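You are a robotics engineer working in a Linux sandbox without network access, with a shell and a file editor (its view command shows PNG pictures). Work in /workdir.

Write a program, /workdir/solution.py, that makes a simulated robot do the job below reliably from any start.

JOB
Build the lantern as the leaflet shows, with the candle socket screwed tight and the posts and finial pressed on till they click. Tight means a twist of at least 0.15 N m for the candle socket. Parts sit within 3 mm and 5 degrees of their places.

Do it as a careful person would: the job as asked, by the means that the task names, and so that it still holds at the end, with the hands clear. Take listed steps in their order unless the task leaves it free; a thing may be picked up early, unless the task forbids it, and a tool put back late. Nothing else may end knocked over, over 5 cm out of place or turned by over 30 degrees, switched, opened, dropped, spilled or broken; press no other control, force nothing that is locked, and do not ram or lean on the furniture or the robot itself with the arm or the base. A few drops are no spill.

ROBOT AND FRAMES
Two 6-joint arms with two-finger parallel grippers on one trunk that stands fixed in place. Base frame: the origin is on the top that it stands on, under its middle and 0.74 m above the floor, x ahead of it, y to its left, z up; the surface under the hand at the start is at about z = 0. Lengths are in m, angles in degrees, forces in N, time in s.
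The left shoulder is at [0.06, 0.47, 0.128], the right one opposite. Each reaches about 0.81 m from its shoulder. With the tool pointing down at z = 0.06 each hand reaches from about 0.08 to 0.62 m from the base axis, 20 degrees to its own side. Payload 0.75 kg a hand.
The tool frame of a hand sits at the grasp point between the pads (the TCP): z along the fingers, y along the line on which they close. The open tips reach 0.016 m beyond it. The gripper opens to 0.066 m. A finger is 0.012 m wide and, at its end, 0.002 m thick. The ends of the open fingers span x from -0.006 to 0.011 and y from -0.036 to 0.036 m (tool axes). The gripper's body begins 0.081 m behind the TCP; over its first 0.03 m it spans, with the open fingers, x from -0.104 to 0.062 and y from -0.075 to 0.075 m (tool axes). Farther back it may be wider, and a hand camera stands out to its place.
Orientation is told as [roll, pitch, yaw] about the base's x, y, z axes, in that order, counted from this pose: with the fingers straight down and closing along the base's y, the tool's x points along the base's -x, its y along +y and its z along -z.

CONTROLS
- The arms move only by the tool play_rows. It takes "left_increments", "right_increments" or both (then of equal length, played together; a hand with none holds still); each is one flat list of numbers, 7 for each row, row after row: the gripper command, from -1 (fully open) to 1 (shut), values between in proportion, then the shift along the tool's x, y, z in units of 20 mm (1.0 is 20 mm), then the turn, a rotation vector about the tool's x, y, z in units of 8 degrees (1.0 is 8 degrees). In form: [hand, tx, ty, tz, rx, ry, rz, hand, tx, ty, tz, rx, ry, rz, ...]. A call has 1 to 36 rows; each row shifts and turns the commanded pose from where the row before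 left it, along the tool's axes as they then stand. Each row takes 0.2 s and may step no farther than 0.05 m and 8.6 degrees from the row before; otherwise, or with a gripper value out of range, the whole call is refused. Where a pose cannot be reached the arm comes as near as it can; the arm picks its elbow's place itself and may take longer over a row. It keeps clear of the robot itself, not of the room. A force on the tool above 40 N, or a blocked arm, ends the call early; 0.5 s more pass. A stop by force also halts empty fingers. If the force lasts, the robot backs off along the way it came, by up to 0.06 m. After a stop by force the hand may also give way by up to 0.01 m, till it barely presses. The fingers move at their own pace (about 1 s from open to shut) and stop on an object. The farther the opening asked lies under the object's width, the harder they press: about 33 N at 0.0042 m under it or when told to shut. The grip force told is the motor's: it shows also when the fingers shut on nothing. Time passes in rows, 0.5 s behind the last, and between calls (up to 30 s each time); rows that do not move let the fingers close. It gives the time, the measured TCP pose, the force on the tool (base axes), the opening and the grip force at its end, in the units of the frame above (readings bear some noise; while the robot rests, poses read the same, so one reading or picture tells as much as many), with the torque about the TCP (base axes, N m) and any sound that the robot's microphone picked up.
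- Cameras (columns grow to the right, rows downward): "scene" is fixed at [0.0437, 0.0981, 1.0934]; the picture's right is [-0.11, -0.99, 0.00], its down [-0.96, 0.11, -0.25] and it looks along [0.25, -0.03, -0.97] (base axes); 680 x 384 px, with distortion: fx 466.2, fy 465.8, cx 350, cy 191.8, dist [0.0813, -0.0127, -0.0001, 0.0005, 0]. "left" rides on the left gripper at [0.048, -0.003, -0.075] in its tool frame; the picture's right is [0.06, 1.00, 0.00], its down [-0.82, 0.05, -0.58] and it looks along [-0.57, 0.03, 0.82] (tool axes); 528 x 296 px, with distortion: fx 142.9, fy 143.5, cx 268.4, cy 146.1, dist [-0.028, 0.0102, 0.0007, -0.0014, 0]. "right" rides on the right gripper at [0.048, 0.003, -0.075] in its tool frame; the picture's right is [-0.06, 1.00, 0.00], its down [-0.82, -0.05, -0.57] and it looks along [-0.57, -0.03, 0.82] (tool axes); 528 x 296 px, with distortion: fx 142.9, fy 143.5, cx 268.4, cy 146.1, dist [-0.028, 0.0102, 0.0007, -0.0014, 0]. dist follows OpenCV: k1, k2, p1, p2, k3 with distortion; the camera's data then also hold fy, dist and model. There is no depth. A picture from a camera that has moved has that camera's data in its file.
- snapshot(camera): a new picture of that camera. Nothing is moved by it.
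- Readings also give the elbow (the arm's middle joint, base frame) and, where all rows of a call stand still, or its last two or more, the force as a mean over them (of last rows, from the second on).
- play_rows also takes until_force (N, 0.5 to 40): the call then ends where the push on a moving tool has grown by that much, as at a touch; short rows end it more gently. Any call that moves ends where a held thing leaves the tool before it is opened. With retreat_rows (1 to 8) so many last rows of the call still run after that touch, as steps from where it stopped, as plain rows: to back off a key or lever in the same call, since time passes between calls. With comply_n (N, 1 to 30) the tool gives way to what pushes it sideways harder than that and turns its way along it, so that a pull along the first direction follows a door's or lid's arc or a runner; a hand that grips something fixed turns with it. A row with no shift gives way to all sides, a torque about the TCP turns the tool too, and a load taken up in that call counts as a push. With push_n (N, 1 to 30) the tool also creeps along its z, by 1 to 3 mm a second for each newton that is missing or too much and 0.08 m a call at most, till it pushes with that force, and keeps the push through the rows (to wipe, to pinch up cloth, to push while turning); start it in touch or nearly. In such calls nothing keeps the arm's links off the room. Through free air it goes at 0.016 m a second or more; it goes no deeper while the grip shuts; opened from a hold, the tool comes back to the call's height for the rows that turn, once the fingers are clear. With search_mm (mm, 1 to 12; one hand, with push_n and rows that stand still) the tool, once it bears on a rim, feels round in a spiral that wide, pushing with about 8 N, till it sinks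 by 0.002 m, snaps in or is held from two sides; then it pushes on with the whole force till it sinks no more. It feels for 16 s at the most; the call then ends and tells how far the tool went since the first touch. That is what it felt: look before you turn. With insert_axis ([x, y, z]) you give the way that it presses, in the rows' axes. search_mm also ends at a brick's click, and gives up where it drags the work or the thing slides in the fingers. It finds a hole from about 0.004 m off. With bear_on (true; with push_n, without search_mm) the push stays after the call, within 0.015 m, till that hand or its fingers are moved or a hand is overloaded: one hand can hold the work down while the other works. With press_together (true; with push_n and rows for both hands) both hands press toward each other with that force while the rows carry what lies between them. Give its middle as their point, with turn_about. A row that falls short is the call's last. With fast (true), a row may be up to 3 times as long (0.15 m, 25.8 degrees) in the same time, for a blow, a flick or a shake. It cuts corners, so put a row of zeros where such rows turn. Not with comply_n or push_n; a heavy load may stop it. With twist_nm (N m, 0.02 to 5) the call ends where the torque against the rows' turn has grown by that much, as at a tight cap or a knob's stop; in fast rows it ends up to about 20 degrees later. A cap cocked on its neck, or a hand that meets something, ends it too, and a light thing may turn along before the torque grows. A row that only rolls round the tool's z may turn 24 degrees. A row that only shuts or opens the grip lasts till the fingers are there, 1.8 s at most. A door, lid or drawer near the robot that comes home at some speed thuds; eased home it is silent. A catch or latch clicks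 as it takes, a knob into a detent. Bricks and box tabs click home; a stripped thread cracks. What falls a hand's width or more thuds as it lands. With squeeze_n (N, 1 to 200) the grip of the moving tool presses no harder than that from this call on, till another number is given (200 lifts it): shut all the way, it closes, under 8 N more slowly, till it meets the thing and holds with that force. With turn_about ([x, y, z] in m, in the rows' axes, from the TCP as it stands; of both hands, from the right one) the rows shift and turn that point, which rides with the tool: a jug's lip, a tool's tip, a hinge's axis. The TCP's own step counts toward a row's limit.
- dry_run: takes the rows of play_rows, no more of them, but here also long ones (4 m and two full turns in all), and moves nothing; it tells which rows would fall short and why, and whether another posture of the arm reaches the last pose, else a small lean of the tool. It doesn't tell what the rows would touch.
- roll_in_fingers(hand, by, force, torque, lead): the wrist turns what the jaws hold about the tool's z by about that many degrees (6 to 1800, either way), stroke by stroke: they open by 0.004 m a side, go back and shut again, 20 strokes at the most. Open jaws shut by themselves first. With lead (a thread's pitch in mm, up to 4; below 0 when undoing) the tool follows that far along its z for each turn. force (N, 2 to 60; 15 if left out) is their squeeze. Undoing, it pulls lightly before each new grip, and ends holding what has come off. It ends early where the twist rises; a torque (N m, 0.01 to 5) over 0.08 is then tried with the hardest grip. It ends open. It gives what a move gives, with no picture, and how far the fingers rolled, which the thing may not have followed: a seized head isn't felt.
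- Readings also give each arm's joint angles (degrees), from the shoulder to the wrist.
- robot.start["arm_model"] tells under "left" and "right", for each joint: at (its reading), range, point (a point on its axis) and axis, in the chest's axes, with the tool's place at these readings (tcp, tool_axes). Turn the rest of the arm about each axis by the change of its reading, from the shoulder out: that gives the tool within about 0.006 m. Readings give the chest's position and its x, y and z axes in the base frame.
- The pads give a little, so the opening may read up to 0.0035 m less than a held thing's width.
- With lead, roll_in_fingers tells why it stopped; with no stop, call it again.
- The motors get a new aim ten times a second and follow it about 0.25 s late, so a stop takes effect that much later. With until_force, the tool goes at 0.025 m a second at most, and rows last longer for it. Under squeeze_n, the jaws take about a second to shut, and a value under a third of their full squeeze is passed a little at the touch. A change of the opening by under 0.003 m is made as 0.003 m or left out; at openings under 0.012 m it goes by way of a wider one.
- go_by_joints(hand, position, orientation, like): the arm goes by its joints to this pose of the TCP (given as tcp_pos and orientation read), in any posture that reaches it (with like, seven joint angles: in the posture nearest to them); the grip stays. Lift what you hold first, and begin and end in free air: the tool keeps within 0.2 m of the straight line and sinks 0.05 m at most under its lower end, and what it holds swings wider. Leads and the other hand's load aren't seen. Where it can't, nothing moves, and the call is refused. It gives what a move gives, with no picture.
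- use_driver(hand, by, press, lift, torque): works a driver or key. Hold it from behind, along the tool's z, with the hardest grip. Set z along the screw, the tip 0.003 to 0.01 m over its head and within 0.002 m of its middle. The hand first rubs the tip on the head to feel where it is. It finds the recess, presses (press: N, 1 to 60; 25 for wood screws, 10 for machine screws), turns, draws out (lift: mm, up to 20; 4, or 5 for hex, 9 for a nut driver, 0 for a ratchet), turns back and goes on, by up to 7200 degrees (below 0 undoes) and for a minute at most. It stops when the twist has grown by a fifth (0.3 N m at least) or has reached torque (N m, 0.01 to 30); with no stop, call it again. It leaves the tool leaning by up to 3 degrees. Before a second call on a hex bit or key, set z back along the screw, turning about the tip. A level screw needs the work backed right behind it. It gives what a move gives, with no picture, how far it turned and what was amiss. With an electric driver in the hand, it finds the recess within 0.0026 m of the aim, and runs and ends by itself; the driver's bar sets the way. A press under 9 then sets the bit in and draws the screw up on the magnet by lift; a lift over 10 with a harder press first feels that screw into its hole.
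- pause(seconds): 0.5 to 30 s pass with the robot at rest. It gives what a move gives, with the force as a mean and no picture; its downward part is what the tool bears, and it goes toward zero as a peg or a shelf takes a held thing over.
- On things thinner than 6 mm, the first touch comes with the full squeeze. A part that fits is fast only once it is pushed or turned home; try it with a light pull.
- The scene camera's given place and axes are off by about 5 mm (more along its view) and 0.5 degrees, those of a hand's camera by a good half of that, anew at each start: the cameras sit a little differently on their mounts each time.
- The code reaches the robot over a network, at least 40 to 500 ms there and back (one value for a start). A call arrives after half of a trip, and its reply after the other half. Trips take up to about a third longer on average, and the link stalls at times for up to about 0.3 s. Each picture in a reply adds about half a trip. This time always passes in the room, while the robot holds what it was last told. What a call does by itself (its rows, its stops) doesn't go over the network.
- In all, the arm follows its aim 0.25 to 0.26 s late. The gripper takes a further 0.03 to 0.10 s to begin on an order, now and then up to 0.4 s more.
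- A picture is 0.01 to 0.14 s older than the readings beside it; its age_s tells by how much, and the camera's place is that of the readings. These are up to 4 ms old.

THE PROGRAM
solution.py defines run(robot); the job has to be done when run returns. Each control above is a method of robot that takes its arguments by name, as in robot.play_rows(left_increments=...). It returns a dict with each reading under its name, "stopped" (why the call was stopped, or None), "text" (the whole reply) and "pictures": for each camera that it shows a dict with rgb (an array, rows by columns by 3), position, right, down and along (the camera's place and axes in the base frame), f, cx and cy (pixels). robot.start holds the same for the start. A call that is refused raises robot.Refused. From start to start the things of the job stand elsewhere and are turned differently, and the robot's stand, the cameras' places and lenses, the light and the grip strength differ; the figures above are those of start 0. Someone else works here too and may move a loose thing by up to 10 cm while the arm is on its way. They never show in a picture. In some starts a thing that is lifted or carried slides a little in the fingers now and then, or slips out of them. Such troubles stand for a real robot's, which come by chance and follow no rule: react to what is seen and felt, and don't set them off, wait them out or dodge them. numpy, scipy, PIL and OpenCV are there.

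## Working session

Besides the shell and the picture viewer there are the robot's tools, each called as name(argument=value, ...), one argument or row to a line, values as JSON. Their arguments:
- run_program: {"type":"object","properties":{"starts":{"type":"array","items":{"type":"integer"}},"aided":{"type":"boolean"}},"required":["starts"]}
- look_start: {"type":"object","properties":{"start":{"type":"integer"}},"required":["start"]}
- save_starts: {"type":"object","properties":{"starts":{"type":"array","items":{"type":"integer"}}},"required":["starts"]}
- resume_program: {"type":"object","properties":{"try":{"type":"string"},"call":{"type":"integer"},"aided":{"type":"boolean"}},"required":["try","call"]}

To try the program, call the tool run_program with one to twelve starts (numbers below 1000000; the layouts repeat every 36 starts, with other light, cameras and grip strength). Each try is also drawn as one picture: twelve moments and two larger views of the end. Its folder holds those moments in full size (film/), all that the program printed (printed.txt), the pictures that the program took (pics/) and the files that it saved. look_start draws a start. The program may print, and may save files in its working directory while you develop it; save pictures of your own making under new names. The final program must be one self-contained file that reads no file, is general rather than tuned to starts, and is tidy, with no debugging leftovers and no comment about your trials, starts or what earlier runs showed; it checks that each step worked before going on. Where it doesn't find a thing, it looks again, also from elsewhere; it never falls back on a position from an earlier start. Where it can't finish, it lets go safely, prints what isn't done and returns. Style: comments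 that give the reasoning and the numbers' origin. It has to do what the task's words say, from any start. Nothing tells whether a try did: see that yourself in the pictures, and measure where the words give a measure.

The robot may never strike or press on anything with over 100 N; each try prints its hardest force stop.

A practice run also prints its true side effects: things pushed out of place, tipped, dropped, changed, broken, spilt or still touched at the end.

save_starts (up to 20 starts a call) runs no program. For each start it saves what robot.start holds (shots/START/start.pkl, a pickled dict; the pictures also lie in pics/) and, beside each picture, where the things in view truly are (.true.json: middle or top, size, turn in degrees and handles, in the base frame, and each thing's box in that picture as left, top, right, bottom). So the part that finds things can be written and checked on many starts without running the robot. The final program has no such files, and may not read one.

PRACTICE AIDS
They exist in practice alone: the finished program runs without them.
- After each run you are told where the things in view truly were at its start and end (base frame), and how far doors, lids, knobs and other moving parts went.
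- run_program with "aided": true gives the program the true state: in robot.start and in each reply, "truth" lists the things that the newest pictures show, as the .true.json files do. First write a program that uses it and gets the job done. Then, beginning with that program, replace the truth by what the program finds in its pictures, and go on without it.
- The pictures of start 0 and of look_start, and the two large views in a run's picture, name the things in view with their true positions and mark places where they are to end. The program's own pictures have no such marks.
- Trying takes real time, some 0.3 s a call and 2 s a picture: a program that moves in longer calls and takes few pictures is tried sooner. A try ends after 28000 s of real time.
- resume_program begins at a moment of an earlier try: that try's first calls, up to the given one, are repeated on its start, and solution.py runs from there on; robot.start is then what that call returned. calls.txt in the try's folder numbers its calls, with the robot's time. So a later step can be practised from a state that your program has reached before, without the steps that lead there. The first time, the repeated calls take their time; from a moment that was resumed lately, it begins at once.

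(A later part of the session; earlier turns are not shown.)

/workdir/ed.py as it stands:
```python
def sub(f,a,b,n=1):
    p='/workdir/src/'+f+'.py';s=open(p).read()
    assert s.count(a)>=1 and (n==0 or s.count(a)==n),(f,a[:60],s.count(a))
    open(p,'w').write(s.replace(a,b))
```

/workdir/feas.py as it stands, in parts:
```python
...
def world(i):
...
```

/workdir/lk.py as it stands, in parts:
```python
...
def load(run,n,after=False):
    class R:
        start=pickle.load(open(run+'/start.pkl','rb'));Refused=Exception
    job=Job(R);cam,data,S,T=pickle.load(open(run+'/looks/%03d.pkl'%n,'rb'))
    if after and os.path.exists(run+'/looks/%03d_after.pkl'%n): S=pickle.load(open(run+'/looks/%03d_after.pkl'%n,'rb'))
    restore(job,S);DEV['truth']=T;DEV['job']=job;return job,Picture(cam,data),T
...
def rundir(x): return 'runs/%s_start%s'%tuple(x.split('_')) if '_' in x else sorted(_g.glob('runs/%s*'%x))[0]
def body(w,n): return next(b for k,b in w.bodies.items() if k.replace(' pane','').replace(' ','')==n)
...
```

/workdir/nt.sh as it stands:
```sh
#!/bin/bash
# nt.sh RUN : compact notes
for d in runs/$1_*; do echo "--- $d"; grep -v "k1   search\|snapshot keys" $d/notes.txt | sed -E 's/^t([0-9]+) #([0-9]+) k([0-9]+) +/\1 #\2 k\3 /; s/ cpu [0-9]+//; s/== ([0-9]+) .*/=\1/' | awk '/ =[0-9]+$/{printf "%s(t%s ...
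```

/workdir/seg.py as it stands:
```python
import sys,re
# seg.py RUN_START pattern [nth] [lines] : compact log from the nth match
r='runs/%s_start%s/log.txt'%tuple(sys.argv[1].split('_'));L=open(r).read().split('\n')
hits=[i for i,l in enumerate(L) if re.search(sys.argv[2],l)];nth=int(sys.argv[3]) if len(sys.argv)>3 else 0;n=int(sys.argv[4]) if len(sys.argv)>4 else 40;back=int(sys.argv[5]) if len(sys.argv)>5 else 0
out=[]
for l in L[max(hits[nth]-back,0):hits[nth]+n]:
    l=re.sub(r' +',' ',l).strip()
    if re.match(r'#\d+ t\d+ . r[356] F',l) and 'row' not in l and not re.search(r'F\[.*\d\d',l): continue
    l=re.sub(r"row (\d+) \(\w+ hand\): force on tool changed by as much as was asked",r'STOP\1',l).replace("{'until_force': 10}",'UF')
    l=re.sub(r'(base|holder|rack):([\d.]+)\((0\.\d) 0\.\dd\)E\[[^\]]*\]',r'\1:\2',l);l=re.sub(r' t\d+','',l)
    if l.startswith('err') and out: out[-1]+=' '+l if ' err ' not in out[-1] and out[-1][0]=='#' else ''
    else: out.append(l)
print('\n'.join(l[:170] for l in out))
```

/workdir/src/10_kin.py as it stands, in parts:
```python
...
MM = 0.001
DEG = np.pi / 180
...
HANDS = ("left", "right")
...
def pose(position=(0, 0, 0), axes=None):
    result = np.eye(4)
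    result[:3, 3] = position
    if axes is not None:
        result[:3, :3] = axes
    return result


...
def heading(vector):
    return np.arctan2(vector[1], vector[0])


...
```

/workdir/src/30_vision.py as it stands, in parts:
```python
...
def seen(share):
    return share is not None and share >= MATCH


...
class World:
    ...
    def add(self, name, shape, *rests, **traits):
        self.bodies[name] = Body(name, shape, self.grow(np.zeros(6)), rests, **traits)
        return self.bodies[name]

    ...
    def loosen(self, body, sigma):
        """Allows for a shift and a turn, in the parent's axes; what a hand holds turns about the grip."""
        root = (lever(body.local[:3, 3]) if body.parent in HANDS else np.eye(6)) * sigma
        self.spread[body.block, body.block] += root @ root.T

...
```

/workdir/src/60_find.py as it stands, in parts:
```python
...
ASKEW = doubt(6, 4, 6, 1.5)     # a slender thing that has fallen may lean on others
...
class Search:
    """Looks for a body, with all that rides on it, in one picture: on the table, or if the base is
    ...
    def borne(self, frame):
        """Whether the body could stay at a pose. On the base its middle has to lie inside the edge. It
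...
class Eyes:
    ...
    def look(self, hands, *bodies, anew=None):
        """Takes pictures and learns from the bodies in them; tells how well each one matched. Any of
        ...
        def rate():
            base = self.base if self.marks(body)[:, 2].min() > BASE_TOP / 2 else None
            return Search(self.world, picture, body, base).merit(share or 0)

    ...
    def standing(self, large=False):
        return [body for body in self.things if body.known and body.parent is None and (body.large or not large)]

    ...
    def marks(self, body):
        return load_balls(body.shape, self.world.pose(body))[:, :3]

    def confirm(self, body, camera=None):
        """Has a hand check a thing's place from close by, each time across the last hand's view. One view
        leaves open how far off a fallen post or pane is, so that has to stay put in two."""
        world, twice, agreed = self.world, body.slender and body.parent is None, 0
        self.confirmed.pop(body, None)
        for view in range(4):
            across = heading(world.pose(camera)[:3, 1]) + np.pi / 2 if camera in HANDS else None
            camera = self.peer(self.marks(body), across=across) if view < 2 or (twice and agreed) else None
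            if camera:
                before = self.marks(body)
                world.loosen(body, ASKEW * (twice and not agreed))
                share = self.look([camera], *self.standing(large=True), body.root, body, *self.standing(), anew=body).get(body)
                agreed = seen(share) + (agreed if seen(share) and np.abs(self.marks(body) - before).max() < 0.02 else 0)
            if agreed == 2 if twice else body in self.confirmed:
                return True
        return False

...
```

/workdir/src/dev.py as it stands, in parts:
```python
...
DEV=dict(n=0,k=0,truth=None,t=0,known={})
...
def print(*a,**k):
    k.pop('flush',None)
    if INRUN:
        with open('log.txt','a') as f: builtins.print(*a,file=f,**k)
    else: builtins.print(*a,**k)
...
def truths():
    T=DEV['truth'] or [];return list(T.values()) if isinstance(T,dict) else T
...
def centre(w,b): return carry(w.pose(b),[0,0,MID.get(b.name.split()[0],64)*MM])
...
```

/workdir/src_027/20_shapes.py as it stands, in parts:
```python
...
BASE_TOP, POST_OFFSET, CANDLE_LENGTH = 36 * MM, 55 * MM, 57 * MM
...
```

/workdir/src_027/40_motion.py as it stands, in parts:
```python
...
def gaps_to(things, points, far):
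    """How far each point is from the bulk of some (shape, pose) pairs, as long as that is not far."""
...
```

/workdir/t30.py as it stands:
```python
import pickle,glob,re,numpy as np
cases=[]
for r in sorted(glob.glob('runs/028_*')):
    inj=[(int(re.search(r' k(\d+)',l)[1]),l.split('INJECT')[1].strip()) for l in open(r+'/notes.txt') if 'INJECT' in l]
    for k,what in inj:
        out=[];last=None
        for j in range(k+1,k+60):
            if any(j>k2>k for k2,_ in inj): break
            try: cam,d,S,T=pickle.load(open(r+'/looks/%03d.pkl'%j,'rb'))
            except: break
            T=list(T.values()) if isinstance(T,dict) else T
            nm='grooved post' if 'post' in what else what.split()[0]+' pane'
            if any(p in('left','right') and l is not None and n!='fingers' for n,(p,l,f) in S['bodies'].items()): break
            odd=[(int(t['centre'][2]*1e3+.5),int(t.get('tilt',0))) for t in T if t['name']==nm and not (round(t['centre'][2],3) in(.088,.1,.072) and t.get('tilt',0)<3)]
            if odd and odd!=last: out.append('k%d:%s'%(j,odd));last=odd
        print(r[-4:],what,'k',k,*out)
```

run_program(
  starts=[3011,3012,3013,3014,3015,3016,3017,3018],
  aided=true,
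)

```text
start 3011: the program ran to its end; ended at 629 s after 121 calls; force stops 0; side effects: none; picture: runs/029_start3011/film.png
truly, at the start (base frame, m): lantern base middle [0.259, 0.052, 0.026], turned 84.0 degrees; drip dish middle [0.458, 0.058, 0.006], turned 69.0 degrees; lantern candle middle [0.502, 0.249, 0.031], turned -47.0 degrees; blue pane middle [0.35, -0.116, 0.072], turned -86.0 degrees; yellow pane middle [0.439, -0.11, 0.072], turned -86.0 degrees; red pane middle [0.394, -0.113, 0.072], turned -86.0 degrees; green pane middle [0.302, -0.119, 0.072], turned -86.0 degrees; top frame middle [0.39, -0.287, 0.007], turned 91.0 degrees; tin roof middle [0.045, -0.2, 0.04], turned 19.0 degrees; candle socket middle [0.216, 0.457, 0.015], turned -86.0 degrees; grooved post middle [0.346, 0.387, 0.088], turned -108.0 degrees; grooved post middle [0.329, 0.334, 0.088], turned -108.0 degrees; grooved post middle [0.312, 0.281, 0.088], turned -108.0 degrees; grooved post middle [0.294, 0.228, 0.088], turned -108.0 degrees; roof finial middle [0.182, 0.263, 0.013], turned -11.0 degrees; pane holder middle [0.371, -0.114, 0.017], turned -86.0 degrees
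truly, at the end (base frame, m): lantern base middle [0.259, 0.052, 0.026], turned 84.0 degrees; drip dish middle [0.458, 0.058, 0.006], turned 69.0 degrees; lantern candle middle [0.502, 0.249, 0.031], turned -47.0 degrees; blue pane middle [0.35, -0.116, 0.072], turned -86.0 degrees; yellow pane middle [0.439, -0.11, 0.072], turned -86.0 degrees; red pane middle [0.394, -0.113, 0.072], turned -86.0 degrees; green pane middle [0.302, -0.119, 0.072], turned -86.0 degrees; top frame middle [0.39, -0.287, 0.007], turned 91.0 degrees; tin roof middle [0.045, -0.2, 0.04], turned 19.0 degrees; candle socket middle [0.216, 0.457, 0.015], turned -86.0 degrees; grooved post middle [0.335, 0.343, 0.101], turned -108.0 degrees; grooved post middle [0.325, 0.324, 0.089], turned -108.0 degrees; grooved post middle [0.311, 0.281, 0.088], turned -108.0 degrees; grooved post middle [0.294, 0.228, 0.088], turned -108.0 degrees; roof finial middle [0.182, 0.263, 0.013], turned -11.0 degrees; glue tin middle [0.64, 0.53, 0.159], turned -90.0 degrees

start 3012: the program ran to its end; ended at 604 s after 178 calls; force stops 0; side effects: none; picture: runs/029_start3012/film.png
truly, at the start (base frame, m): lantern base middle [0.093, 0.163, 0.026], turned 96.0 degrees; drip dish middle [0.369, -0.004, 0.006], turned 78.0 degrees; lantern candle middle [0.252, 0.473, 0.031], turned 138.0 degrees; blue pane middle [0.182, -0.003, 0.072], turned -81.0 degrees; yellow pane middle [0.271, 0.011, 0.072], turned -81.0 degrees; red pane middle [0.226, 0.004, 0.072], turned -81.0 degrees; green pane middle [0.134, -0.011, 0.072], turned -81.0 degrees; top frame middle [0.377, -0.227, 0.007], turned -162.0 degrees; tin roof middle [0.13, -0.208, 0.04], turned -131.0 degrees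; candle socket middle [0.144, 0.325, 0.015], turned -43.0 degrees; grooved post middle [0.276, 0.374, 0.088], turned -84.0 degrees; grooved post middle [0.282, 0.318, 0.088], turned -84.0 degrees; grooved post middle [0.287, 0.262, 0.088], turned -84.0 degrees; grooved post middle [0.293, 0.207, 0.088], turned -84.0 degrees; roof finial middle [0.471, 0.181, 0.013], turned -57.0 degrees; post holder middle [0.284, 0.29, 0.012], turned -84.0 degrees
truly, at the end (base frame, m): lantern base middle [0.094, 0.163, 0.026], turned 95.0 degrees; drip dish middle [0.369, -0.004, 0.006], turned 78.0 degrees; lantern candle middle [0.252, 0.473, 0.031], turned 138.0 degrees; blue pane middle [0.182, -0.003, 0.072], turned -81.0 degrees; yellow pane middle [0.271, 0.011, 0.072], turned -81.0 degrees; red pane middle [0.226, 0.004, 0.072], turned -81.0 degrees; green pane middle [0.134, -0.011, 0.072], turned -81.0 degrees; top frame middle [0.377, -0.227, 0.007], turned -162.0 degrees; tin roof middle [0.13, -0.208, 0.04], turned -131.0 degrees; candle socket middle [0.107, 0.278, 0.014], turned 81.0 degrees; grooved post middle [0.034, 0.212, 0.1], turned 95.0 degrees; grooved post middle [0.281, 0.319, 0.088], turned -84.0 degrees; grooved post middle [0.378, 0.303, 0.012], turned 62.0 degrees; grooved post middle [0.143, 0.223, 0.1], turned -173.0 degrees; roof finial middle [0.471, 0.181, 0.013], turned -57.0 degrees; glue tin middle [0.64, 0.63, 0.159], turned -90.0 degrees

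start 3013: the program ran to its end; ended at 619 s after 99 calls; force stops 0; side effects: none; picture: runs/029_start3013/film.png
truly, at the start (base frame, m): lantern base middle [0.232, 0.192, 0.026], turned -79.0 degrees; drip dish middle [0.052, 0.279, 0.006], turned -147.0 degrees; lantern candle middle [0.411, 0.387, 0.031], turned -156.0 degrees; blue pane middle [0.255, 0.016, 0.072], turned -99.0 degrees; yellow pane middle [0.344, 0.001, 0.072], turned -99.0 degrees; red pane middle [0.3, 0.008, 0.072], turned -99.0 degrees; green pane middle [0.208, 0.024, 0.072], turned -99.0 degrees; top frame middle [0.44, -0.238, 0.007], turned 34.0 degrees; tin roof middle [0.132, -0.211, 0.04], turned 46.0 degrees; candle socket middle [0.377, 0.196, 0.015], turned -166.0 degrees; grooved post middle [0.313, 0.541, 0.088], turned -86.0 degrees; grooved post middle [0.317, 0.485, 0.088], turned -86.0 degrees; grooved post middle [0.32, 0.429, 0.088], turned -86.0 degrees; grooved post middle [0.324, 0.373, 0.088], turned -86.0 degrees; roof finial middle [0.449, 0.201, 0.013], turned 158.0 degrees; tack tin middle [0.64, -0.35, 0.146], turned -90.0 degrees
truly, at the end (base frame, m): lantern base middle [0.232, 0.192, 0.026], turned -79.0 degrees; drip dish middle [0.052, 0.279, 0.006], turned -147.0 degrees; lantern candle middle [0.411, 0.387, 0.031], turned -156.0 degrees; blue pane middle [0.255, 0.016, 0.072], turned -99.0 degrees; yellow pane middle [0.344, 0.001, 0.072], turned -99.0 degrees; red pane middle [0.3, 0.008, 0.072], turned -99.0 degrees; green pane middle [0.208, 0.024, 0.072], turned -99.0 degrees; top frame middle [0.44, -0.238, 0.007], turned 34.0 degrees; tin roof middle [0.132, -0.211, 0.04], turned 46.0 degrees; candle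 socket middle [0.377, 0.196, 0.015], turned -166.0 degrees; grooved post middle [0.313, 0.541, 0.088], turned -86.0 degrees; grooved post middle [0.303, 0.438, 0.102], turned -76.0 degrees; grooved post middle [0.321, 0.419, 0.089], turned -86.0 degrees; grooved post middle [0.324, 0.373, 0.088], turned -86.0 degrees; roof finial middle [0.449, 0.201, 0.013], turned 158.0 degrees; post holder middle [0.318, 0.457, 0.012], turned -86.0 degrees

start 3014: the program ran to its end; ended at 601 s after 118 calls; force stops 0; side effects: far post1 is still touched; picture: runs/029_start3014/film.png
truly, at the start (base frame, m): lantern base middle [0.312, 0.045, 0.026], turned -88.0 degrees; drip dish middle [0.261, 0.28, 0.006], turned -17.0 degrees; lantern candle middle [0.408, 0.204, 0.031], turned 93.0 degrees; blue pane middle [0.292, -0.14, 0.072], turned -92.0 degrees; yellow pane middle [0.382, -0.144, 0.072], turned -92.0 degrees; red pane middle [0.337, -0.142, 0.072], turned -92.0 degrees; green pane middle [0.244, -0.138, 0.072], turned -92.0 degrees; top frame middle [0.412, -0.333, 0.007], turned -158.0 degrees; tin roof middle [0.112, -0.259, 0.04], turned -99.0 degrees; candle socket middle [0.131, 0.049, 0.015], turned -27.0 degrees; grooved post middle [0.493, 0.312, 0.088], turned -97.0 degrees; grooved post middle [0.486, 0.257, 0.088], turned -97.0 degrees; grooved post middle [0.478, 0.201, 0.088], turned -97.0 degrees; grooved post middle [0.471, 0.146, 0.088], turned -97.0 degrees; roof finial middle [0.478, 0.448, 0.013], turned -116.0 degrees; pane holder middle [0.313, -0.141, 0.017], turned -92.0 degrees
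truly, at the end (base frame, m): lantern base middle [0.312, 0.045, 0.026], turned -88.0 degrees; drip dish middle [0.261, 0.28, 0.006], turned -17.0 degrees; lantern candle middle [0.408, 0.204, 0.031], turned 93.0 degrees; blue pane middle [0.292, -0.14, 0.072], turned -92.0 degrees; yellow pane middle [0.382, -0.144, 0.072], turned -92.0 degrees; red pane middle [0.337, -0.142, 0.072], turned -92.0 degrees; green pane middle [0.244, -0.138, 0.072], turned -92.0 degrees; top frame middle [0.412, -0.333, 0.007], turned -158.0 degrees; tin roof middle [0.036, -0.258, 0.04], turned -101.0 degrees; candle socket middle [0.131, 0.049, 0.015], turned -27.0 degrees; grooved post middle [0.369, -0.009, 0.1], turned -87.0 degrees; grooved post middle [0.485, 0.257, 0.088], turned -97.0 degrees; grooved post middle [0.478, 0.201, 0.088], turned -97.0 degrees; grooved post middle [0.471, 0.146, 0.088], turned -97.0 degrees; roof finial middle [0.478, 0.448, 0.013], turned -116.0 degrees; pane holder middle [0.313, -0.141, 0.017], turned -92.0 degrees

start 3015: the program ran to its end; ended at 601 s after 118 calls; force stops 0; side effects: far post1 is still touched; picture: runs/029_start3015/film.png
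truly, at the start (base frame, m): lantern base middle [0.26, 0.067, 0.026], turned -19.0 degrees; drip dish middle [0.12, 0.345, 0.006], turned -6.0 degrees; lantern candle middle [0.109, 0.087, 0.031], turned 104.0 degrees; blue pane middle [0.283, -0.112, 0.072], turned -94.0 degrees; yellow pane middle [0.373, -0.119, 0.072], turned -94.0 degrees; red pane middle [0.328, -0.116, 0.072], turned -94.0 degrees; green pane middle [0.235, -0.109, 0.072], turned -94.0 degrees; top frame middle [0.446, -0.329, 0.007], turned -164.0 degrees; tin roof middle [0.087, -0.261, 0.04], turned 164.0 degrees; candle socket middle [0.485, 0.253, 0.015], turned -7.0 degrees; grooved post middle [0.33, 0.458, 0.088], turned -97.0 degrees; grooved post middle [0.323, 0.402, 0.088], turned -97.0 degrees; grooved post middle [0.317, 0.346, 0.088], turned -97.0 degrees; grooved post middle [0.311, 0.291, 0.088], turned -97.0 degrees; roof finial middle [0.406, 0.264, 0.013], turned 132.0 degrees; pane holder middle [0.304, -0.114, 0.017], turned -94.0 degrees
truly, at the end (base frame, m): lantern base middle [0.26, 0.067, 0.026], turned -19.0 degrees; drip dish middle [0.12, 0.345, 0.006], turned -6.0 degrees; lantern candle middle [0.109, 0.087, 0.031], turned 104.0 degrees; blue pane middle [0.283, -0.112, 0.072], turned -94.0 degrees; yellow pane middle [0.373, -0.119, 0.072], turned -94.0 degrees; red pane middle [0.328, -0.116, 0.072], turned -94.0 degrees; green pane middle [0.235, -0.109, 0.072], turned -94.0 degrees; top frame middle [0.446, -0.329, 0.007], turned -164.0 degrees; tin roof middle [0.087, -0.261, 0.04], turned 164.0 degrees; candle socket middle [0.485, 0.253, 0.015], turned -7.0 degrees; grooved post middle [0.295, -0.004, 0.101], turned 161.0 degrees; grooved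 post middle [0.323, 0.402, 0.088], turned -96.0 degrees; grooved post middle [0.317, 0.347, 0.088], turned -96.0 degrees; grooved post middle [0.311, 0.291, 0.088], turned -96.0 degrees; roof finial middle [0.406, 0.264, 0.013], turned 132.0 degrees; pane holder middle [0.304, -0.114, 0.017], turned -94.0 degrees

start 3016: the program ran to its end; ended at 607 s after 188 calls; force stops 0; side effects: far post3 is still touched; picture: runs/029_start3016/film.png
truly, at the start (base frame, m): lantern base middle [0.28, -0.009, 0.026], turned 87.0 degrees; drip dish middle [0.213, 0.311, 0.006], turned -179.0 degrees; lantern candle middle [0.04, 0.173, 0.031], turned 116.0 degrees; blue pane middle [0.321, -0.177, 0.072], turned -108.0 degrees; yellow pane middle [0.406, -0.205, 0.072], turned -108.0 degrees; red pane middle [0.363, -0.191, 0.072], turned -108.0 degrees; green pane middle [0.275, -0.162, 0.072], turned -108.0 degrees; top frame middle [0.355, -0.427, 0.007], turned -69.0 degrees; tin roof middle [0.111, -0.251, 0.04], turned -156.0 degrees; candle socket middle [0.09, 0.008, 0.015], turned 28.0 degrees; grooved post middle [0.323, 0.327, 0.088], turned -56.0 degrees; grooved post middle [0.355, 0.28, 0.088], turned -56.0 degrees; grooved post middle [0.386, 0.234, 0.088], turned -56.0 degrees; grooved post middle [0.417, 0.187, 0.088], turned -56.0 degrees; roof finial middle [0.138, 0.115, 0.013], turned 159.0 degrees; pane holder middle [0.341, -0.183, 0.017], turned -108.0 degrees
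truly, at the end (base frame, m): lantern base middle [0.281, -0.009, 0.026], turned 87.0 degrees; drip dish middle [0.213, 0.311, 0.006], turned -179.0 degrees; lantern candle middle [0.04, 0.173, 0.031], turned 116.0 degrees; blue pane middle [0.321, -0.177, 0.072], turned -108.0 degrees; yellow pane middle [0.406, -0.205, 0.072], turned -108.0 degrees; red pane middle [0.363, -0.191, 0.072], turned -108.0 degrees; green pane middle [0.275, -0.162, 0.072], turned -108.0 degrees; top frame middle [0.355, -0.427, 0.007], turned -69.0 degrees; tin roof middle [0.111, -0.251, 0.04], turned -156.0 degrees; candle socket middle [0.09, 0.008, 0.015], turned 28.0 degrees; grooved post middle [0.338, 0.043, 0.1], turned -3.0 degrees; grooved post middle [0.354, 0.28, 0.088], turned -56.0 degrees; grooved post middle [0.224, -0.061, 0.118], turned -93.0 degrees; grooved post middle [0.333, -0.067, 0.1], turned 87.0 degrees; roof finial middle [0.138, 0.115, 0.013], turned 159.0 degrees; pane holder middle [0.341, -0.183, 0.017], turned -108.0 degrees

start 3017: the program ran to its end; ended at 609 s after 183 calls; force stops 0; side effects: none; picture: runs/029_start3017/film.png
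truly, at the start (base frame, m): lantern base middle [0.343, 0.08, 0.026], turned 9.0 degrees; drip dish middle [0.214, 0.23, 0.006], turned 66.0 degrees; lantern candle middle [0.173, 0.084, 0.031], turned 159.0 degrees; blue pane middle [0.175, -0.116, 0.072], turned -98.0 degrees; yellow pane middle [0.264, -0.128, 0.072], turned -98.0 degrees; red pane middle [0.22, -0.122, 0.072], turned -98.0 degrees; green pane middle [0.128, -0.109, 0.072], turned -98.0 degrees; top frame middle [0.46, -0.337, 0.007], turned -9.0 degrees; tin roof middle [0.202, -0.289, 0.04], turned -153.0 degrees; candle socket middle [0.07, 0.171, 0.015], turned 8.0 degrees; grooved post middle [0.349, 0.394, 0.088], turned -82.0 degrees; grooved post middle [0.357, 0.338, 0.088], turned -82.0 degrees; grooved post middle [0.365, 0.283, 0.088], turned -82.0 degrees; grooved post middle [0.373, 0.227, 0.088], turned -82.0 degrees; roof finial middle [0.091, 0.304, 0.013], turned 107.0 degrees; pane holder middle [0.196, -0.119, 0.017], turned -98.0 degrees
truly, at the end (base frame, m): lantern base middle [0.344, 0.062, 0.026], turned 8.0 degrees; drip dish middle [0.214, 0.23, 0.006], turned 66.0 degrees; lantern candle middle [0.173, 0.084, 0.031], turned 159.0 degrees; blue pane middle [0.175, -0.116, 0.072], turned -98.0 degrees; yellow pane middle [0.264, -0.128, 0.072], turned -98.0 degrees; red pane middle [0.22, -0.122, 0.072], turned -98.0 degrees; green pane middle [0.128, -0.109, 0.072], turned -98.0 degrees; top frame middle [0.46, -0.337, 0.007], turned -9.0 degrees; tin roof middle [0.202, -0.289, 0.04], turned -153.0 degrees; candle socket middle [0.07, 0.171, 0.015], turned 8.0 degrees; grooved post middle [0.406, 0.016, 0.1], turned -81.0 degrees; grooved post middle [0.297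, 0.0, 0.1], turned -81.0 degrees; grooved post middle [0.361, 0.255, 0.102], turned -81.0 degrees; grooved post middle [0.372, 0.229, 0.088], turned -81.0 degrees; roof finial middle [0.091, 0.304, 0.013], turned 107.0 degrees; post holder middle [0.359, 0.311, 0.012], turned -81.0 degrees

start 3018: the program ran to its end; ended at 603 s after 196 calls; force stops 0; side effects: none; picture: runs/029_start3018/film.png
truly, at the start (base frame, m): lantern base middle [0.184, 0.064, 0.026], turned 91.0 degrees; drip dish middle [0.342, 0.42, 0.006], turned 151.0 degrees; lantern candle middle [0.215, 0.375, 0.031], turned -129.0 degrees; blue pane middle [0.236, -0.09, 0.072], turned -95.0 degrees; yellow pane middle [0.325, -0.098, 0.072], turned -95.0 degrees; red pane middle [0.281, -0.094, 0.072], turned -95.0 degrees; green pane middle [0.188, -0.086, 0.072], turned -95.0 degrees; top frame middle [0.372, -0.274, 0.007], turned -155.0 degrees; tin roof middle [0.132, -0.247, 0.04], turned -56.0 degrees; candle socket middle [0.132, 0.204, 0.015], turned 147.0 degrees; grooved post middle [0.343, 0.314, 0.088], turned -82.0 degrees; grooved post middle [0.351, 0.258, 0.088], turned -82.0 degrees; grooved post middle [0.359, 0.203, 0.088], turned -82.0 degrees; grooved post middle [0.367, 0.148, 0.088], turned -82.0 degrees; roof finial middle [0.248, 0.436, 0.013], turned -101.0 degrees; pane holder middle [0.257, -0.092, 0.017], turned -95.0 degrees
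truly, at the end (base frame, m): lantern base middle [0.184, 0.063, 0.026], turned 91.0 degrees; drip dish middle [0.342, 0.42, 0.006], turned 151.0 degrees; lantern candle middle [0.215, 0.375, 0.031], turned -129.0 degrees; blue pane middle [0.236, -0.09, 0.072], turned -95.0 degrees; yellow pane middle [0.325, -0.098, 0.072], turned -95.0 degrees; red pane middle [0.281, -0.094, 0.072], turned -95.0 degrees; green pane middle [0.188, -0.086, 0.072], turned -95.0 degrees; top frame middle [0.372, -0.274, 0.007], turned -155.0 degrees; tin roof middle [0.132, -0.247, 0.04], turned -56.0 degrees; candle socket middle [0.124, 0.199, 0.014], turned -143.0 degrees; grooved post middle [0.24, 0.01, 0.1], turned -88.0 degrees; grooved post middle [0.223, 0.188, 0.012], turned -108.0 degrees; grooved post middle [0.128, 0.117, 0.1], turned 0.0 degrees; grooved post middle [0.13, 0.007, 0.1], turned 1.0 degrees; roof finial middle [0.248, 0.436, 0.013], turned -101.0 degrees; post holder middle [0.354, 0.231, 0.012], turned -82.0 degrees
```

```bash
cd /workdir && export OMP_NUM_THREADS=1 OPENBLAS_NUM_THREADS=1 && sed -i "s/runs\/028_/runs\/029_/" t30.py && python3 t30.py && ./nt.sh 029 | grep -v "left the tool (inj\|heard\|^$\|INJECT\|short\|^=0" | sed -E 's/ #[0-9]+ / /; s/(0\.[0-9]{2})[0-9]+/\1/; s/TROUBLE the/T/; s/RETAKE post . on None/RE/; s/search post . /s /' | cut -c1-110 | awk '{k=$0; sub(/^[0-9]+ k[0-9]+ /,"",k); sub(/ regrip| $/,"",k); if(k!=p) printf "%s%s", (/^---/?"\n":"; "), $0; p=k}'
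```

```text
3011 post 4 fly6 k 35 k36:[(101, 10), (89, 9)]
3012 post 4 fly5 k 14 k15:[(12, 90)]
3012 post 1 fly2 k 33 k34:[(24, 101)]
3012 post 2 fly2 k 53 k54:[(12, 90)]
3013 post 3 fly6 k 14 k15:[(102, 9), (89, 8)]
3014 post 4 fly3 k 18 k19:[(102, 0)] k22:[(102, 7)]
3015 post 4 fly4 k 15 k16:[(102, 0)]
3016 post 4 fly5 k 14 k15:[(12, 90)]
3016 post 1 fly5 k 35 k36:[(12, 90)]
3016 post 2 fly6 k 57 k58:[(78, 0)]
3017 post 4 fly3 k 13 k14:[(102, 0)]
3017 post 3 fly3 k 27 k28:[(102, 0)]
3017 post 2 fly4 k 52 k53:[(102, 0)]
3018 post 1 fly4 k 13 k14:[(44, 83)]
3018 post 4 fly4 k 27 k28:[(102, 0)]
3018 post 2 fly3 k 41 k42:[(102, 0)] k46:[(12, 90)]
3018 post 3 fly5 k 61 k62:[(12, 90)]

--- runs/029_start3011; 269 k38 s left k38 0.93 m1.08 err 63 7s; 376 k45 s left k45 0.27 m0.42 err 69 24s; 629 k61 CAP
--- runs/029_start3012; 176 k19 RE tilt 90 z 10 E[-1.3 1.7 -2.0]; 262 k26 NOT IN post 4; =4(t297) ; 356 k35 s left k35 0.31 m0.53 err 56 6s; 389 k38 RE tilt 96 z 29 E[-3.0 -0.3 4.8]; 404 k39 T post 1 is not where it was regrip; 432 k43 RE tilt 99 z 23 E[-1.8 1.8 -1.1]; =5(t519) ; 604 k57 CAP
--- runs/029_start3013; 362 k31 s left k31 0.49 m0.90 err 33 4s; 618 k48 CAP
--- runs/029_start3014; 543 k44 RE tilt 7 z 101 E[1.5 -1.3 -0.3]; 600 k51 CAP
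--- runs/029_start3015; 169 k19 s left k19 0.75 m0.88 err 40 5s; 544 k47 RE tilt 2 z 100 E[2.2 -0.1 -2.3]; 601 k54 CAP
--- runs/029_start3016; 164 k18 s scene k18 0.82 m1.01 err 2 15s; 197 k21 RE tilt 90 z 11 E[0.4 -0.7 -1.0]; 253 k28 SLID post 4 [-6.0 -0.0 -1.1]mm [0.1 -2.5 -0.3]d; =4(t286) ; 365 k41 RE tilt 89 z 14 E[2.3 1.5 1.9]; 449 k48 NOT IN post 1; 451 k50 SLID post 1 [-0.8 0.1 -2.0]mm [-0.7 -4.2 0.0]d; =5(t485) ; 538 k61 RE tilt 0 z 77 E[-0.0 -0.8 -0.6]; 607 k68 CAP
--- runs/029_start3017; 154 k17 RE tilt 0 z 102 E[-1.8 0.0 -0.1]; =4(t206) ; 276 k32 s scene k32 0.66 m0.85 err 14 14s; 322 k36 RE tilt 0 z 101 E[-3.0 -2.4 -1.2]; 382 k45 NOT IN post 3; 385 k46 TRUE MOVE base [  1. -17.   0.] -1.0; =5(t414) ; 470 k56 s scene k56 0.52 m0.78 err 14 14s; 524 k60 s scene k60 0.57 m0.66 err 12 53s; 558 k61 s left k61 0.49 m0.80 err 48 4s; 609 k64 CAP
--- runs/029_start3018; 159 k17 RE tilt 83 z 43 E[0.8 -1.0 -1.3]; =4(t233) ; 283 k31 RE tilt 0 z 102 E[0.9 -0.8 0.1]; =5(t336) ; 386 k44 s left k44 0.27 m0.40 err 39 4s; 409 k46 s scene k46 0.59 m0.68 err 20 13s; 447 k49 RE tilt 91 z 11 E[0.2 -1.1 -1.2]; 503 k54 SLID post 2 [1.6 0.0 -0.3]mm [-0.2 4.4 -0.0]d; =6(t534) ; 572 k63 s left k63 0.33 m0.66 err 50 10s; 602 k64 CAP
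```

```bash
cd /workdir && python3 seg.py 029_3015 'INJECT' 0 30 0 | grep -v "^#" | cut -c1-170 | sed -E 's/(rack|holder|frame|roof|finial|socket|dish|candle|base):[^ ]*( [0-9.]+d\))?(E\[[^]]*\])? ?//g'; echo; python3 seg.py 029_3017 'NOT IN' 0 8 26 | cut -c1-170
```

```text
INJECT post 4 fly4
a move was cut short: the held thing left the tool (injected)
TROUBLE a move was cut short: the held thing left the tool (injected)
FIND post 4
search post 4 left k17 0 m0.00 err -1 3s
look17 l post4:0.77(5.6 5.5d)E[2.0 -10.9 0.9] 
search post 4 left k18 0.4552717667705932 m0.72 err 2 6s
look18 l post4:0.73(15.8 88.1d)E[2.6 0.2 -2.1] socket
search post 4 left k19 0.7514819058155717 m0.88 err 40 5s
look19 l post4:0.72(64.1 40.6d)E[41.1 -18.4 -9.5] 
search post 4 left k20 0.3664373675562201 m0.29 err 11 6s
look20 l post4:0.79(62.8 26.8d)E[-6.1 -5.2 -2.6] 
search post 4 scene k21 0 m0.00 err -1 13s
search post 4 scene k22 0 m0.00 err -1 50s
search post 4 scene k22 0 m0.00 err -1 4s
look23 l 
search post 4 left k24 0 m0.00 err -1 23s
look25 l 
search post 4 left k26 0 m0.00 err -1 23s

err [-0.8 1.1 -0.6]mm [0.5 0.4 0.1]d
SET post 3 on base lean 20
#111 l r20 F[-1 0 3] w22.0 err [0.6 0.3 -5.6]mm [1.2 -0.2 0.1]d
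#112 r r23 F[-8 -4 2] w66.0
look40 rl base:0.86 post3:0.95(2.2 2.1d)E[0.8 -0.9 0.9]
astray 15.7 [2.5 1.6 15.4]mm [-0.4 -1.0 -0.3]d
#115 l r5 F[0 0 3] w22.0
look42 rl base:0.88 post3:0.88(0.3 0.4d)E[0.6 -1.1 0.7]
astray 1.3 [0.4 -1.5 -0.8]mm [-0.2 -0.2 -0.3]d
#118 l r5 F[ 1 -4 3] w22.0
#119 l r5 F[1 0 3] w22.0
#120 l r8 UF F[-3 4 -2] w21.7 STOP7 err [1.4 -2.3 16.1]mm [-1.3 -0.4 0.3]d
#121 l r6 F[ 1 -2 3] w21.7 err [1.8 -5.4 3.7]mm [-2.2 -1.0 0.5]d
#122 l r5 UF F[-5 6 0] w21.7 err [1.6 -5.5 3.4]mm [-2.2 -0.9 0.4]d
#123 l r4 F[-5 7 1] w21.7 err [2.8 -7.4 7.1]mm [-2.8 -1.1 0.4]d
#124 l r6 F[ 3 -5 2] w22.0
short 3.7
look44 rl base:0.73(1.6 0.8d)E[2.9 1.0 -0.2] post3:0.77(12.9 7.3d)E[0.7 -2.8 -2.1]
astray 11.0 [1.9 -4.9 -0.5]mm [3.1 0.6 0.6]d
#127 l r5 F[ 1 0 -12] w22.0 err [2.1 1.8 -13.3]mm [-0.0 0.3 0.8]d
NOT IN post 3
#128 l r5 F[-1 2 -3] w22.0 err [2.5 -0.3 -6.4]mm [-0.7 -0.3 0.8]d
#129 r r2 F[-3 -1 2] w66.0
TRUE MOVE base [ 1. -17. 0.] -1.0
look46 rl base:0.94(15.8 1.3d)E[1.9 2.2 -0.2] post3:0.95(7.3 5.2d)E[0.7 -1.2 0.3]
astray 23.4 [2.4 6.4 17.0]mm [-5.3 0.5 -0.1]d
#132 l r6 F[ 0 -1 3] w22.0
```

```bash
cd /workdir && export OMP_NUM_THREADS=1 OPENBLAS_NUM_THREADS=1 && cat > e5.py <<'E'
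from ed import sub
sub('60_find','''        if self.body.slender:
            gap = gaps_to(self.others, marks, 0.02).min()
            return gap > -8 * MM and min(gap, marks[:, 2].min() - self.level) < 8 * MM
        return''','''        if self.body.slender:
            gaps, heights = gaps_to(self.others, marks, 0.02), marks[:, 2] - self.level
            if gaps[heights < heights.min() + 0.02].min() < -8 * MM or min(gaps.min(), heights.min()) > 8 * MM:
                return False
        return''')
sub('60_find','''            return Search(self.world, picture, body, base).merit(share or 0)

        merit = max(rate(), self.confirmed.get(body, 0)) if seen(share) else 0
''','''            return Search(self.world, picture, body, base).merit(share or 0)

        if body.slender and body.local[2, 2] > 0.5 and seen(share):
            if Search(self.world, picture, body).borne(body.local):
                return share        # it stands among others of its colour, so only its edges can tell
            share = 0
        merit = max(rate(), self.confirmed.get(body, 0)) if seen(share) else 0
''')
sub('60_find','''                before = self.marks(body)
''','''                before = self.marks(body).mean(axis=0)
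''')
sub('60_find','''                agreed = seen(share) + (agreed if seen(share) and np.abs(self.marks(body) - before).max() < 0.02 else 0)
''','''                stayed = np.linalg.norm(self.marks(body).mean(axis=0) - before) < 0.02
                agreed = (agreed * stayed + 1) * seen(share)
''')
E
python3 e5.py && sed -n '/def scrutinise/,/def find_wick/p' src/60_find.py
```

```text
    def scrutinise(self, picture, body, share, anew):
        """The few edges of a small thing may match by chance, so its colours have to agree as well. From
        afar its two ends are easily mixed up, so it may be searched for anew round its place; a new
        pose then has to beat the best view so far of the old one. Returns the share that matched."""
        def rate():
            base = self.base if self.marks(body)[:, 2].min() > BASE_TOP / 2 else None
            return Search(self.world, picture, body, base).merit(share or 0)

        if body.slender and body.local[2, 2] > 0.5 and seen(share):
            if Search(self.world, picture, body).borne(body.local):
                return share        # it stands among others of its colour, so only its edges can tell
            share = 0
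        merit = max(rate(), self.confirmed.get(body, 0)) if seen(share) else 0
        area = area_round(self.marks(body).mean(axis=0), 0.045)
        if anew and self.search(picture, body, area, self.rests_near(body), max(merit + 0.05, 0.2)):
            share = self.world.observe(picture, body)
            merit = rate()
        if merit > 0.2:
            self.confirmed[body] = merit
        return share

    def search(self, picture, body, area, rests, merit, refuted=()):
        """Searches an area of the table and, for a small thing that has fallen, the top of the base too."""
        found = Search(self.world, picture, body).place(area, rests, merit, refuted)
        if body in self.upset and not body.large and self.base.known:
            top = np.clip(area_round(self.base.local[:3, 3], 0.085), *area)
            if np.ptp(top, axis=0).min() > 0.02:
                level = [rest for rest in rests if carry(rest[0], body.shape.corners)[:, 2].min() < 5 * MM]
                return Search(self.world, picture, body, self.base).place(top, level, max(found, merit, 0.2), refuted) or found
        return found

    def find_wick(self, candle):
```

```bash
cd /workdir && export OMP_NUM_THREADS=1 OPENBLAS_NUM_THREADS=1 && cat > e5.py <<'E'
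from ed import sub
sub('60_find','min() > BASE_TOP / 2 else None','min() > BASE_TOP - 6 * MM else None')
sub('60_find','''        if self.body.slender:
            gaps, heights''','''        if self.body.slender and not self.body.flat:
            gaps, heights''')
E
python3 e5.py && cat > t34.py <<'E'
from lk import *
import sys
# replay the first confirm views after a drop with the new code
C=[('029_3011',36),('029_3013',15),('029_3014',19),('029_3015',16),('029_3017',28),('029_3017',53),('029_3018',42),('029_3012',34),('029_3018',14),('029_3016',58)]
for run,a in C[int(sys.argv[1])::2]:
    job,pic,T=load(rundir(run),a+1);w=job.world;p=next(p for p in job.posts if p.parent is None);job.eyes.upset.add(p);out=[];agreed=0
    for k in range(a+1,a+5):
        j2,pic,T=load(rundir(run),k)
        if pic.camera=='scene' or not j2.world.bodies[p.name].known or j2.world.bodies[p.name].parent: break
        DEV['job']=job;w.joints.update(j2.world.joints);w.width.update(j2.world.width);job.eyes.snapshot=lambda c:pic
        before=job.eyes.marks(p).mean(0);w.loosen(p,ASKEW*(not agreed))
        share=job.eyes.look([pic.camera],*job.eyes.standing(large=True),p,anew=p).get(p)
        agreed=(agreed*(np.linalg.norm(job.eyes.marks(p).mean(0)-before)<.02)+1)*seen(share)
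        t=min((x for x in truths() if x['name']=='grooved post' and round(x['centre'][2],3) not in(.088,.089,.1)),key=lambda x:np.linalg.norm(x['centre']-centre(w,p)),default=None)
        out.append('%.2f a%d %s t%.0f'%(share or 0,agreed,(centre(w,p)-t['centre'])/MM if t else '?',np.arccos(p.local[2,2])/DEG))
        if agreed==2: break
    print(run[4:],a,' | '.join(out))
E
(python3 -u t34.py 0 > f1.txt 2>&1 & python3 -u t34.py 1 > f2.txt 2>&1; wait); cat f1.txt f2.txt | cut -c1-170
```

```text
3011 36 0.56 a1 [ -8.7 -22.8  -1.3] t8 | 0.63 a1 [ 41.1 -68.1 -75.4] t94 | 0.14 a0 [ 41.4 -68.1 -75.4] t94
3014 19 0.64 a1 [14.4 -4.3 -0.3] t9 | 0.62 a1 [-24.5 -54.5 -62.3] t87 | 0.87 a1 [ 0.9 -4.5 -0.4] t7
3017 28 0.84 a1 [ 0.8  1.9 -0.6] t1 | 0.80 a2 [ 0.6  1.5 -0.3] t0
3018 42 0.87 a1 [ 0.8 -0.1  0.7] t1 | 0.73 a2 [ 3.5 -0.3 -0.2] t0
3018 14 0.70 a1 [  5.5  20.7 -20.3] t98 | 0.74 a1 [-4.5 -2.1  7.7] t85
3013 15 0.70 a1 [ -0.9 -12.   -0.4] t6 | 0.39 a0 [ -0.8 -11.9  -0.4] t6
3015 16 0.84 a1 [ -2.4 -11.5   1.3] t5 | 0.59 a1 [-56.9 -24.  -61.4] t86 | 0.66 a1 [-6.6  4.8 -1. ] t12 | 0.83 a2 [-5.9 -2.4 -2.2] t2
3017 53 0.60 a1 [  4.7 -25.    4. ] t1 | 0.29 a0 [  4.6 -25.    4.2] t1
3012 34 0.58 a1 [-73.3  -5.2  15.8] t86 | 0.66 a1 [-17.3  -2.3   8.8] t93 | 0.63 a2 [-0.3  2.6  4.3] t97
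3016 58 0.97 a1 [-4.4  0.6 -0.4] t0 | 0.89 a2 [-3.9  0.2 -0.5] t0
```

```bash
cd /workdir && export OMP_NUM_THREADS=1 OPENBLAS_NUM_THREADS=1 && cat > e5.py <<'E'
from ed import sub
sub('60_find','''            across = heading(world.pose(camera)[:3, 1]) + np.pi / 2 if camera in HANDS else None
''','''            across = heading(world.pose(camera)[:3, 1]) + np.pi / 2 if camera in HANDS else None
            if twice:
                sight = (0, 0) if across is None else np.abs([np.cos(across), np.sin(across)])
                world.loosen(body, ASKEW * (not agreed) + np.pad(sight, (0, 4)) * 15 * MM)
''')
sub('60_find','''                world.loosen(body, ASKEW * (twice and not agreed))
''','')
s=open('t34.py').read()
s=s.replace("w.loosen(p,ASKEW*(not agreed))","w.loosen(p,ASKEW*(not agreed)+np.pad(sight,(0,4))*15*MM);ac=heading(w.pose(pic.camera)[:3,1])+np.pi/2;sight=np.abs([np.cos(ac),np.sin(ac)])").replace("agreed=0\n","agreed=0;sight=(0,0)\n",1)
open('t34.py','w').write(s)
E
python3 e5.py && (python3 -u t34.py 0 > f1.txt 2>&1 & python3 -u t34.py 1 > f2.txt 2>&1; wait); cat f1.txt f2.txt | cut -c1-170
```

```text
3011 36 0.56 a1 [ -8.7 -22.8  -1.3] t8 | 0.80 a1 [ 36.2 -60.7 -64.1] t88 | 0.54 a0 [-20.7 -27.7  -0.1] t12
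3014 19 0.64 a1 [14.4 -4.3 -0.3] t9 | 0.62 a1 [-16.5 -36.2 -59.2] t84 | 0.87 a1 [ 0.9 -4.4 -0.4] t7
3017 28 0.84 a1 [ 0.8  1.9 -0.6] t1 | 0.78 a2 [ 0.6  1.5 -0.2] t0
3018 42 0.87 a1 [ 0.8 -0.1  0.7] t1 | 0.72 a2 [ 3.7 -0.4  0.1] t0
3018 14 0.70 a1 [  5.5  20.7 -20.3] t98 | 0.68 a1 [-1.9 -1.6 10.8] t81
3013 15 0.70 a1 [ -0.9 -12.   -0.4] t6 | 0.44 a0 [ -0.8 -11.9  -0.4] t6
3015 16 0.84 a1 [ -2.4 -11.5   1.3] t5 | 0.73 a2 [-1.2 -0.8 -1.8] t3
3017 53 0.60 a1 [  4.7 -25.    4. ] t1 | 0.41 a0 [  4.6 -25.    4.2] t1
3012 34 0.58 a1 [-73.3  -5.2  15.8] t86 | 0.54 a0 [-16.9  -2.2  10.1] t90 | 0.68 a1 [-3.9  2.4 -0.3] t97
3016 58 0.97 a1 [-4.4  0.6 -0.4] t0 | 0.88 a2 [-3.1  0.4 -0.6] t0
```

```bash
cd /workdir
rm -rf src_029 && cp -r src src_029 && for f in src/[0-9]*.py; do awk -v f=$(basename $f .py) 'length>120{print f":"NR":"length": "$0}' $f; done; python3 -m pyflakes --version; python3 -m pycodestyle --version; python3 -m flake8 --version
```

```text
20_shapes:66:128:         self.spots = spots, np.any([(spots @ planes[:, :3].T + planes[:, 3]).max(axis=1) < 0 for planes in self.planes], axis=0)
20_shapes:182:121:     return shape.lathe("pine", [(peg, high), (peg, high + 5), (1.5, tip)]).fills((11.5, 11.5), 0, 130).fills(5, -14, 141)
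30_vision:387:123:         return (np.abs(joints[..., None, :] - np.reshape(self.barred[hand], (-1, 6))).max(axis=-1) < 12 * DEG).any(axis=-1)
30_vision:404:126:         return [(body, local)] + [member for child in self.bodies.values() if child.parent is body and child.local is not None
30_vision:483:121:             weight = worth / (0.3**2 + (0.15 * MM * picture.focal[0] / edges.seen[:, 2]) ** 2) / max(1, worth.sum() / 40)
30_vision:494:125:             share = np.average((np.abs(offset - rows @ twist) < 0.8) & (trust > 0.35), weights=edges.worth() * ~edges.crease)
40_motion:265:123:             if np.linalg.norm(error * (1, 1, 0.5)) < near * (1 + count / 8) and miss(self.world.pose(hand), tool)[1] < DEG:
50_plan:16:126:     return [(cost, pose(np.array(point) * MM, tool_axes(towards, lean * DEG)) @ pose(np.array([-middle, 0, depth - 16]) * MM))
50_plan:51:122:     return sum((pinches((0, 0, height), 5, headings, leans, 2.5 + count / 2) for count, height in enumerate(heights)), [])
50_plan:60:123: CANDLE = handling(pinches((0, 0, 44), 11, ALL_ROUND, range(-90, 91, 10)) + when_fallen([44], ALL_ROUND), 20, 8, 15, 25, 20)
50_plan:61:130: POST = handling(pinches((0, 0, 114), 14, SQUARE, range(-90, 91, 10)) + when_fallen([116, 95, 70, 45], SQUARE), 23, 6, 200, 30, 15)
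50_plan:181:123:         total = cost[index] + 4 * (hidden(screens, eye, marks, 0.03) + max(1 - room.clearance(joints[index])[0] / 0.03, 0))
60_find:97:128:             if (len(chosen) < 8 and not among(frame, chosen, 12 * MM, 20 * DEG) and not among(frame, refuted, 25 * MM, 50 * DEG)
60_find:131:121:             score = sample(votes, self.picture.pixels(points + (shifts @ camera[:3, :3])[:, None])) @ np.where(on, 1, -1)
60_find:174:123:             shares[body] = world.track([each for each in pictures if not (body.flat and body.parent == each.camera)], body)
60_find:211:127:                 return Search(self.world, picture, body, self.base).place(top, level, max(found, merit, 0.2), refuted) or found
60_find:237:124:         views = [(*lookout(world, hand, marks, across=across, rises=rises), hand) for hand in hands if not world.load(hand)]
60_find:263:127:                 share = self.look([camera], *self.standing(large=True), body.root, body, *self.standing(), anew=body).get(body)
60_find:368:128:                 Search(world, picture, body).place(area_round(body.local[:3, 3], MOVED), self.rests_near(body), 0.2, least=0.65)
70_job:104:125:         back = next(way for way in itertools.count(0, 5 * MM) if gaps_to(shelves, marks - (way, 0, 0), 0.02).min() > 12 * MM)
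70_job:174:124:         off = carry(self.world.pose(part), part.shape.corners) - carry(self.world.pose(carrier) @ place, part.shape.corners)
70_job:193:124:             sure = carrier is None or (part.slender and not height and np.hypot(*(world.pose(hand) - goal)[:2, 3]) < SEATED)
70_job:255:122:                     for _, station in turned(pose(spot) @ rest, np.arange(0, period - 1e-6, 30 * DEG) if period else [0])]
70_job:351:133:             rolls = SENSE[hand] * np.array([world.joints_for(hand, world.pose(self.socket) @ grip)[5] for _, grip in SCREWING.grips])
70_job:355:121:                     strokes.append((costs[order[first:first + steps + 1]].max() + 24 / steps, hand, order[first], steps))
70_job:400:123:         holes = [hole for hole in POST_PLACES if all(miss(post.local, hole)[0] > 0.01 for post in self.posts if post.fast)]
70_job:405:132:             costs = np.array([[choose(world, post, POST, turned(base @ hole, SQUARE))[0].cost for post in loose] for hole in holes])
70_job:408:124:         self.press_on(post, POST, self.base, sum((turned(hole, SQUARE, 0 if hole is hardest else 6) for hole in holes), []))
python3.13: No module named pyflakes
python3.13: No module named pycodestyle
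python3.13: No module named flake8
```

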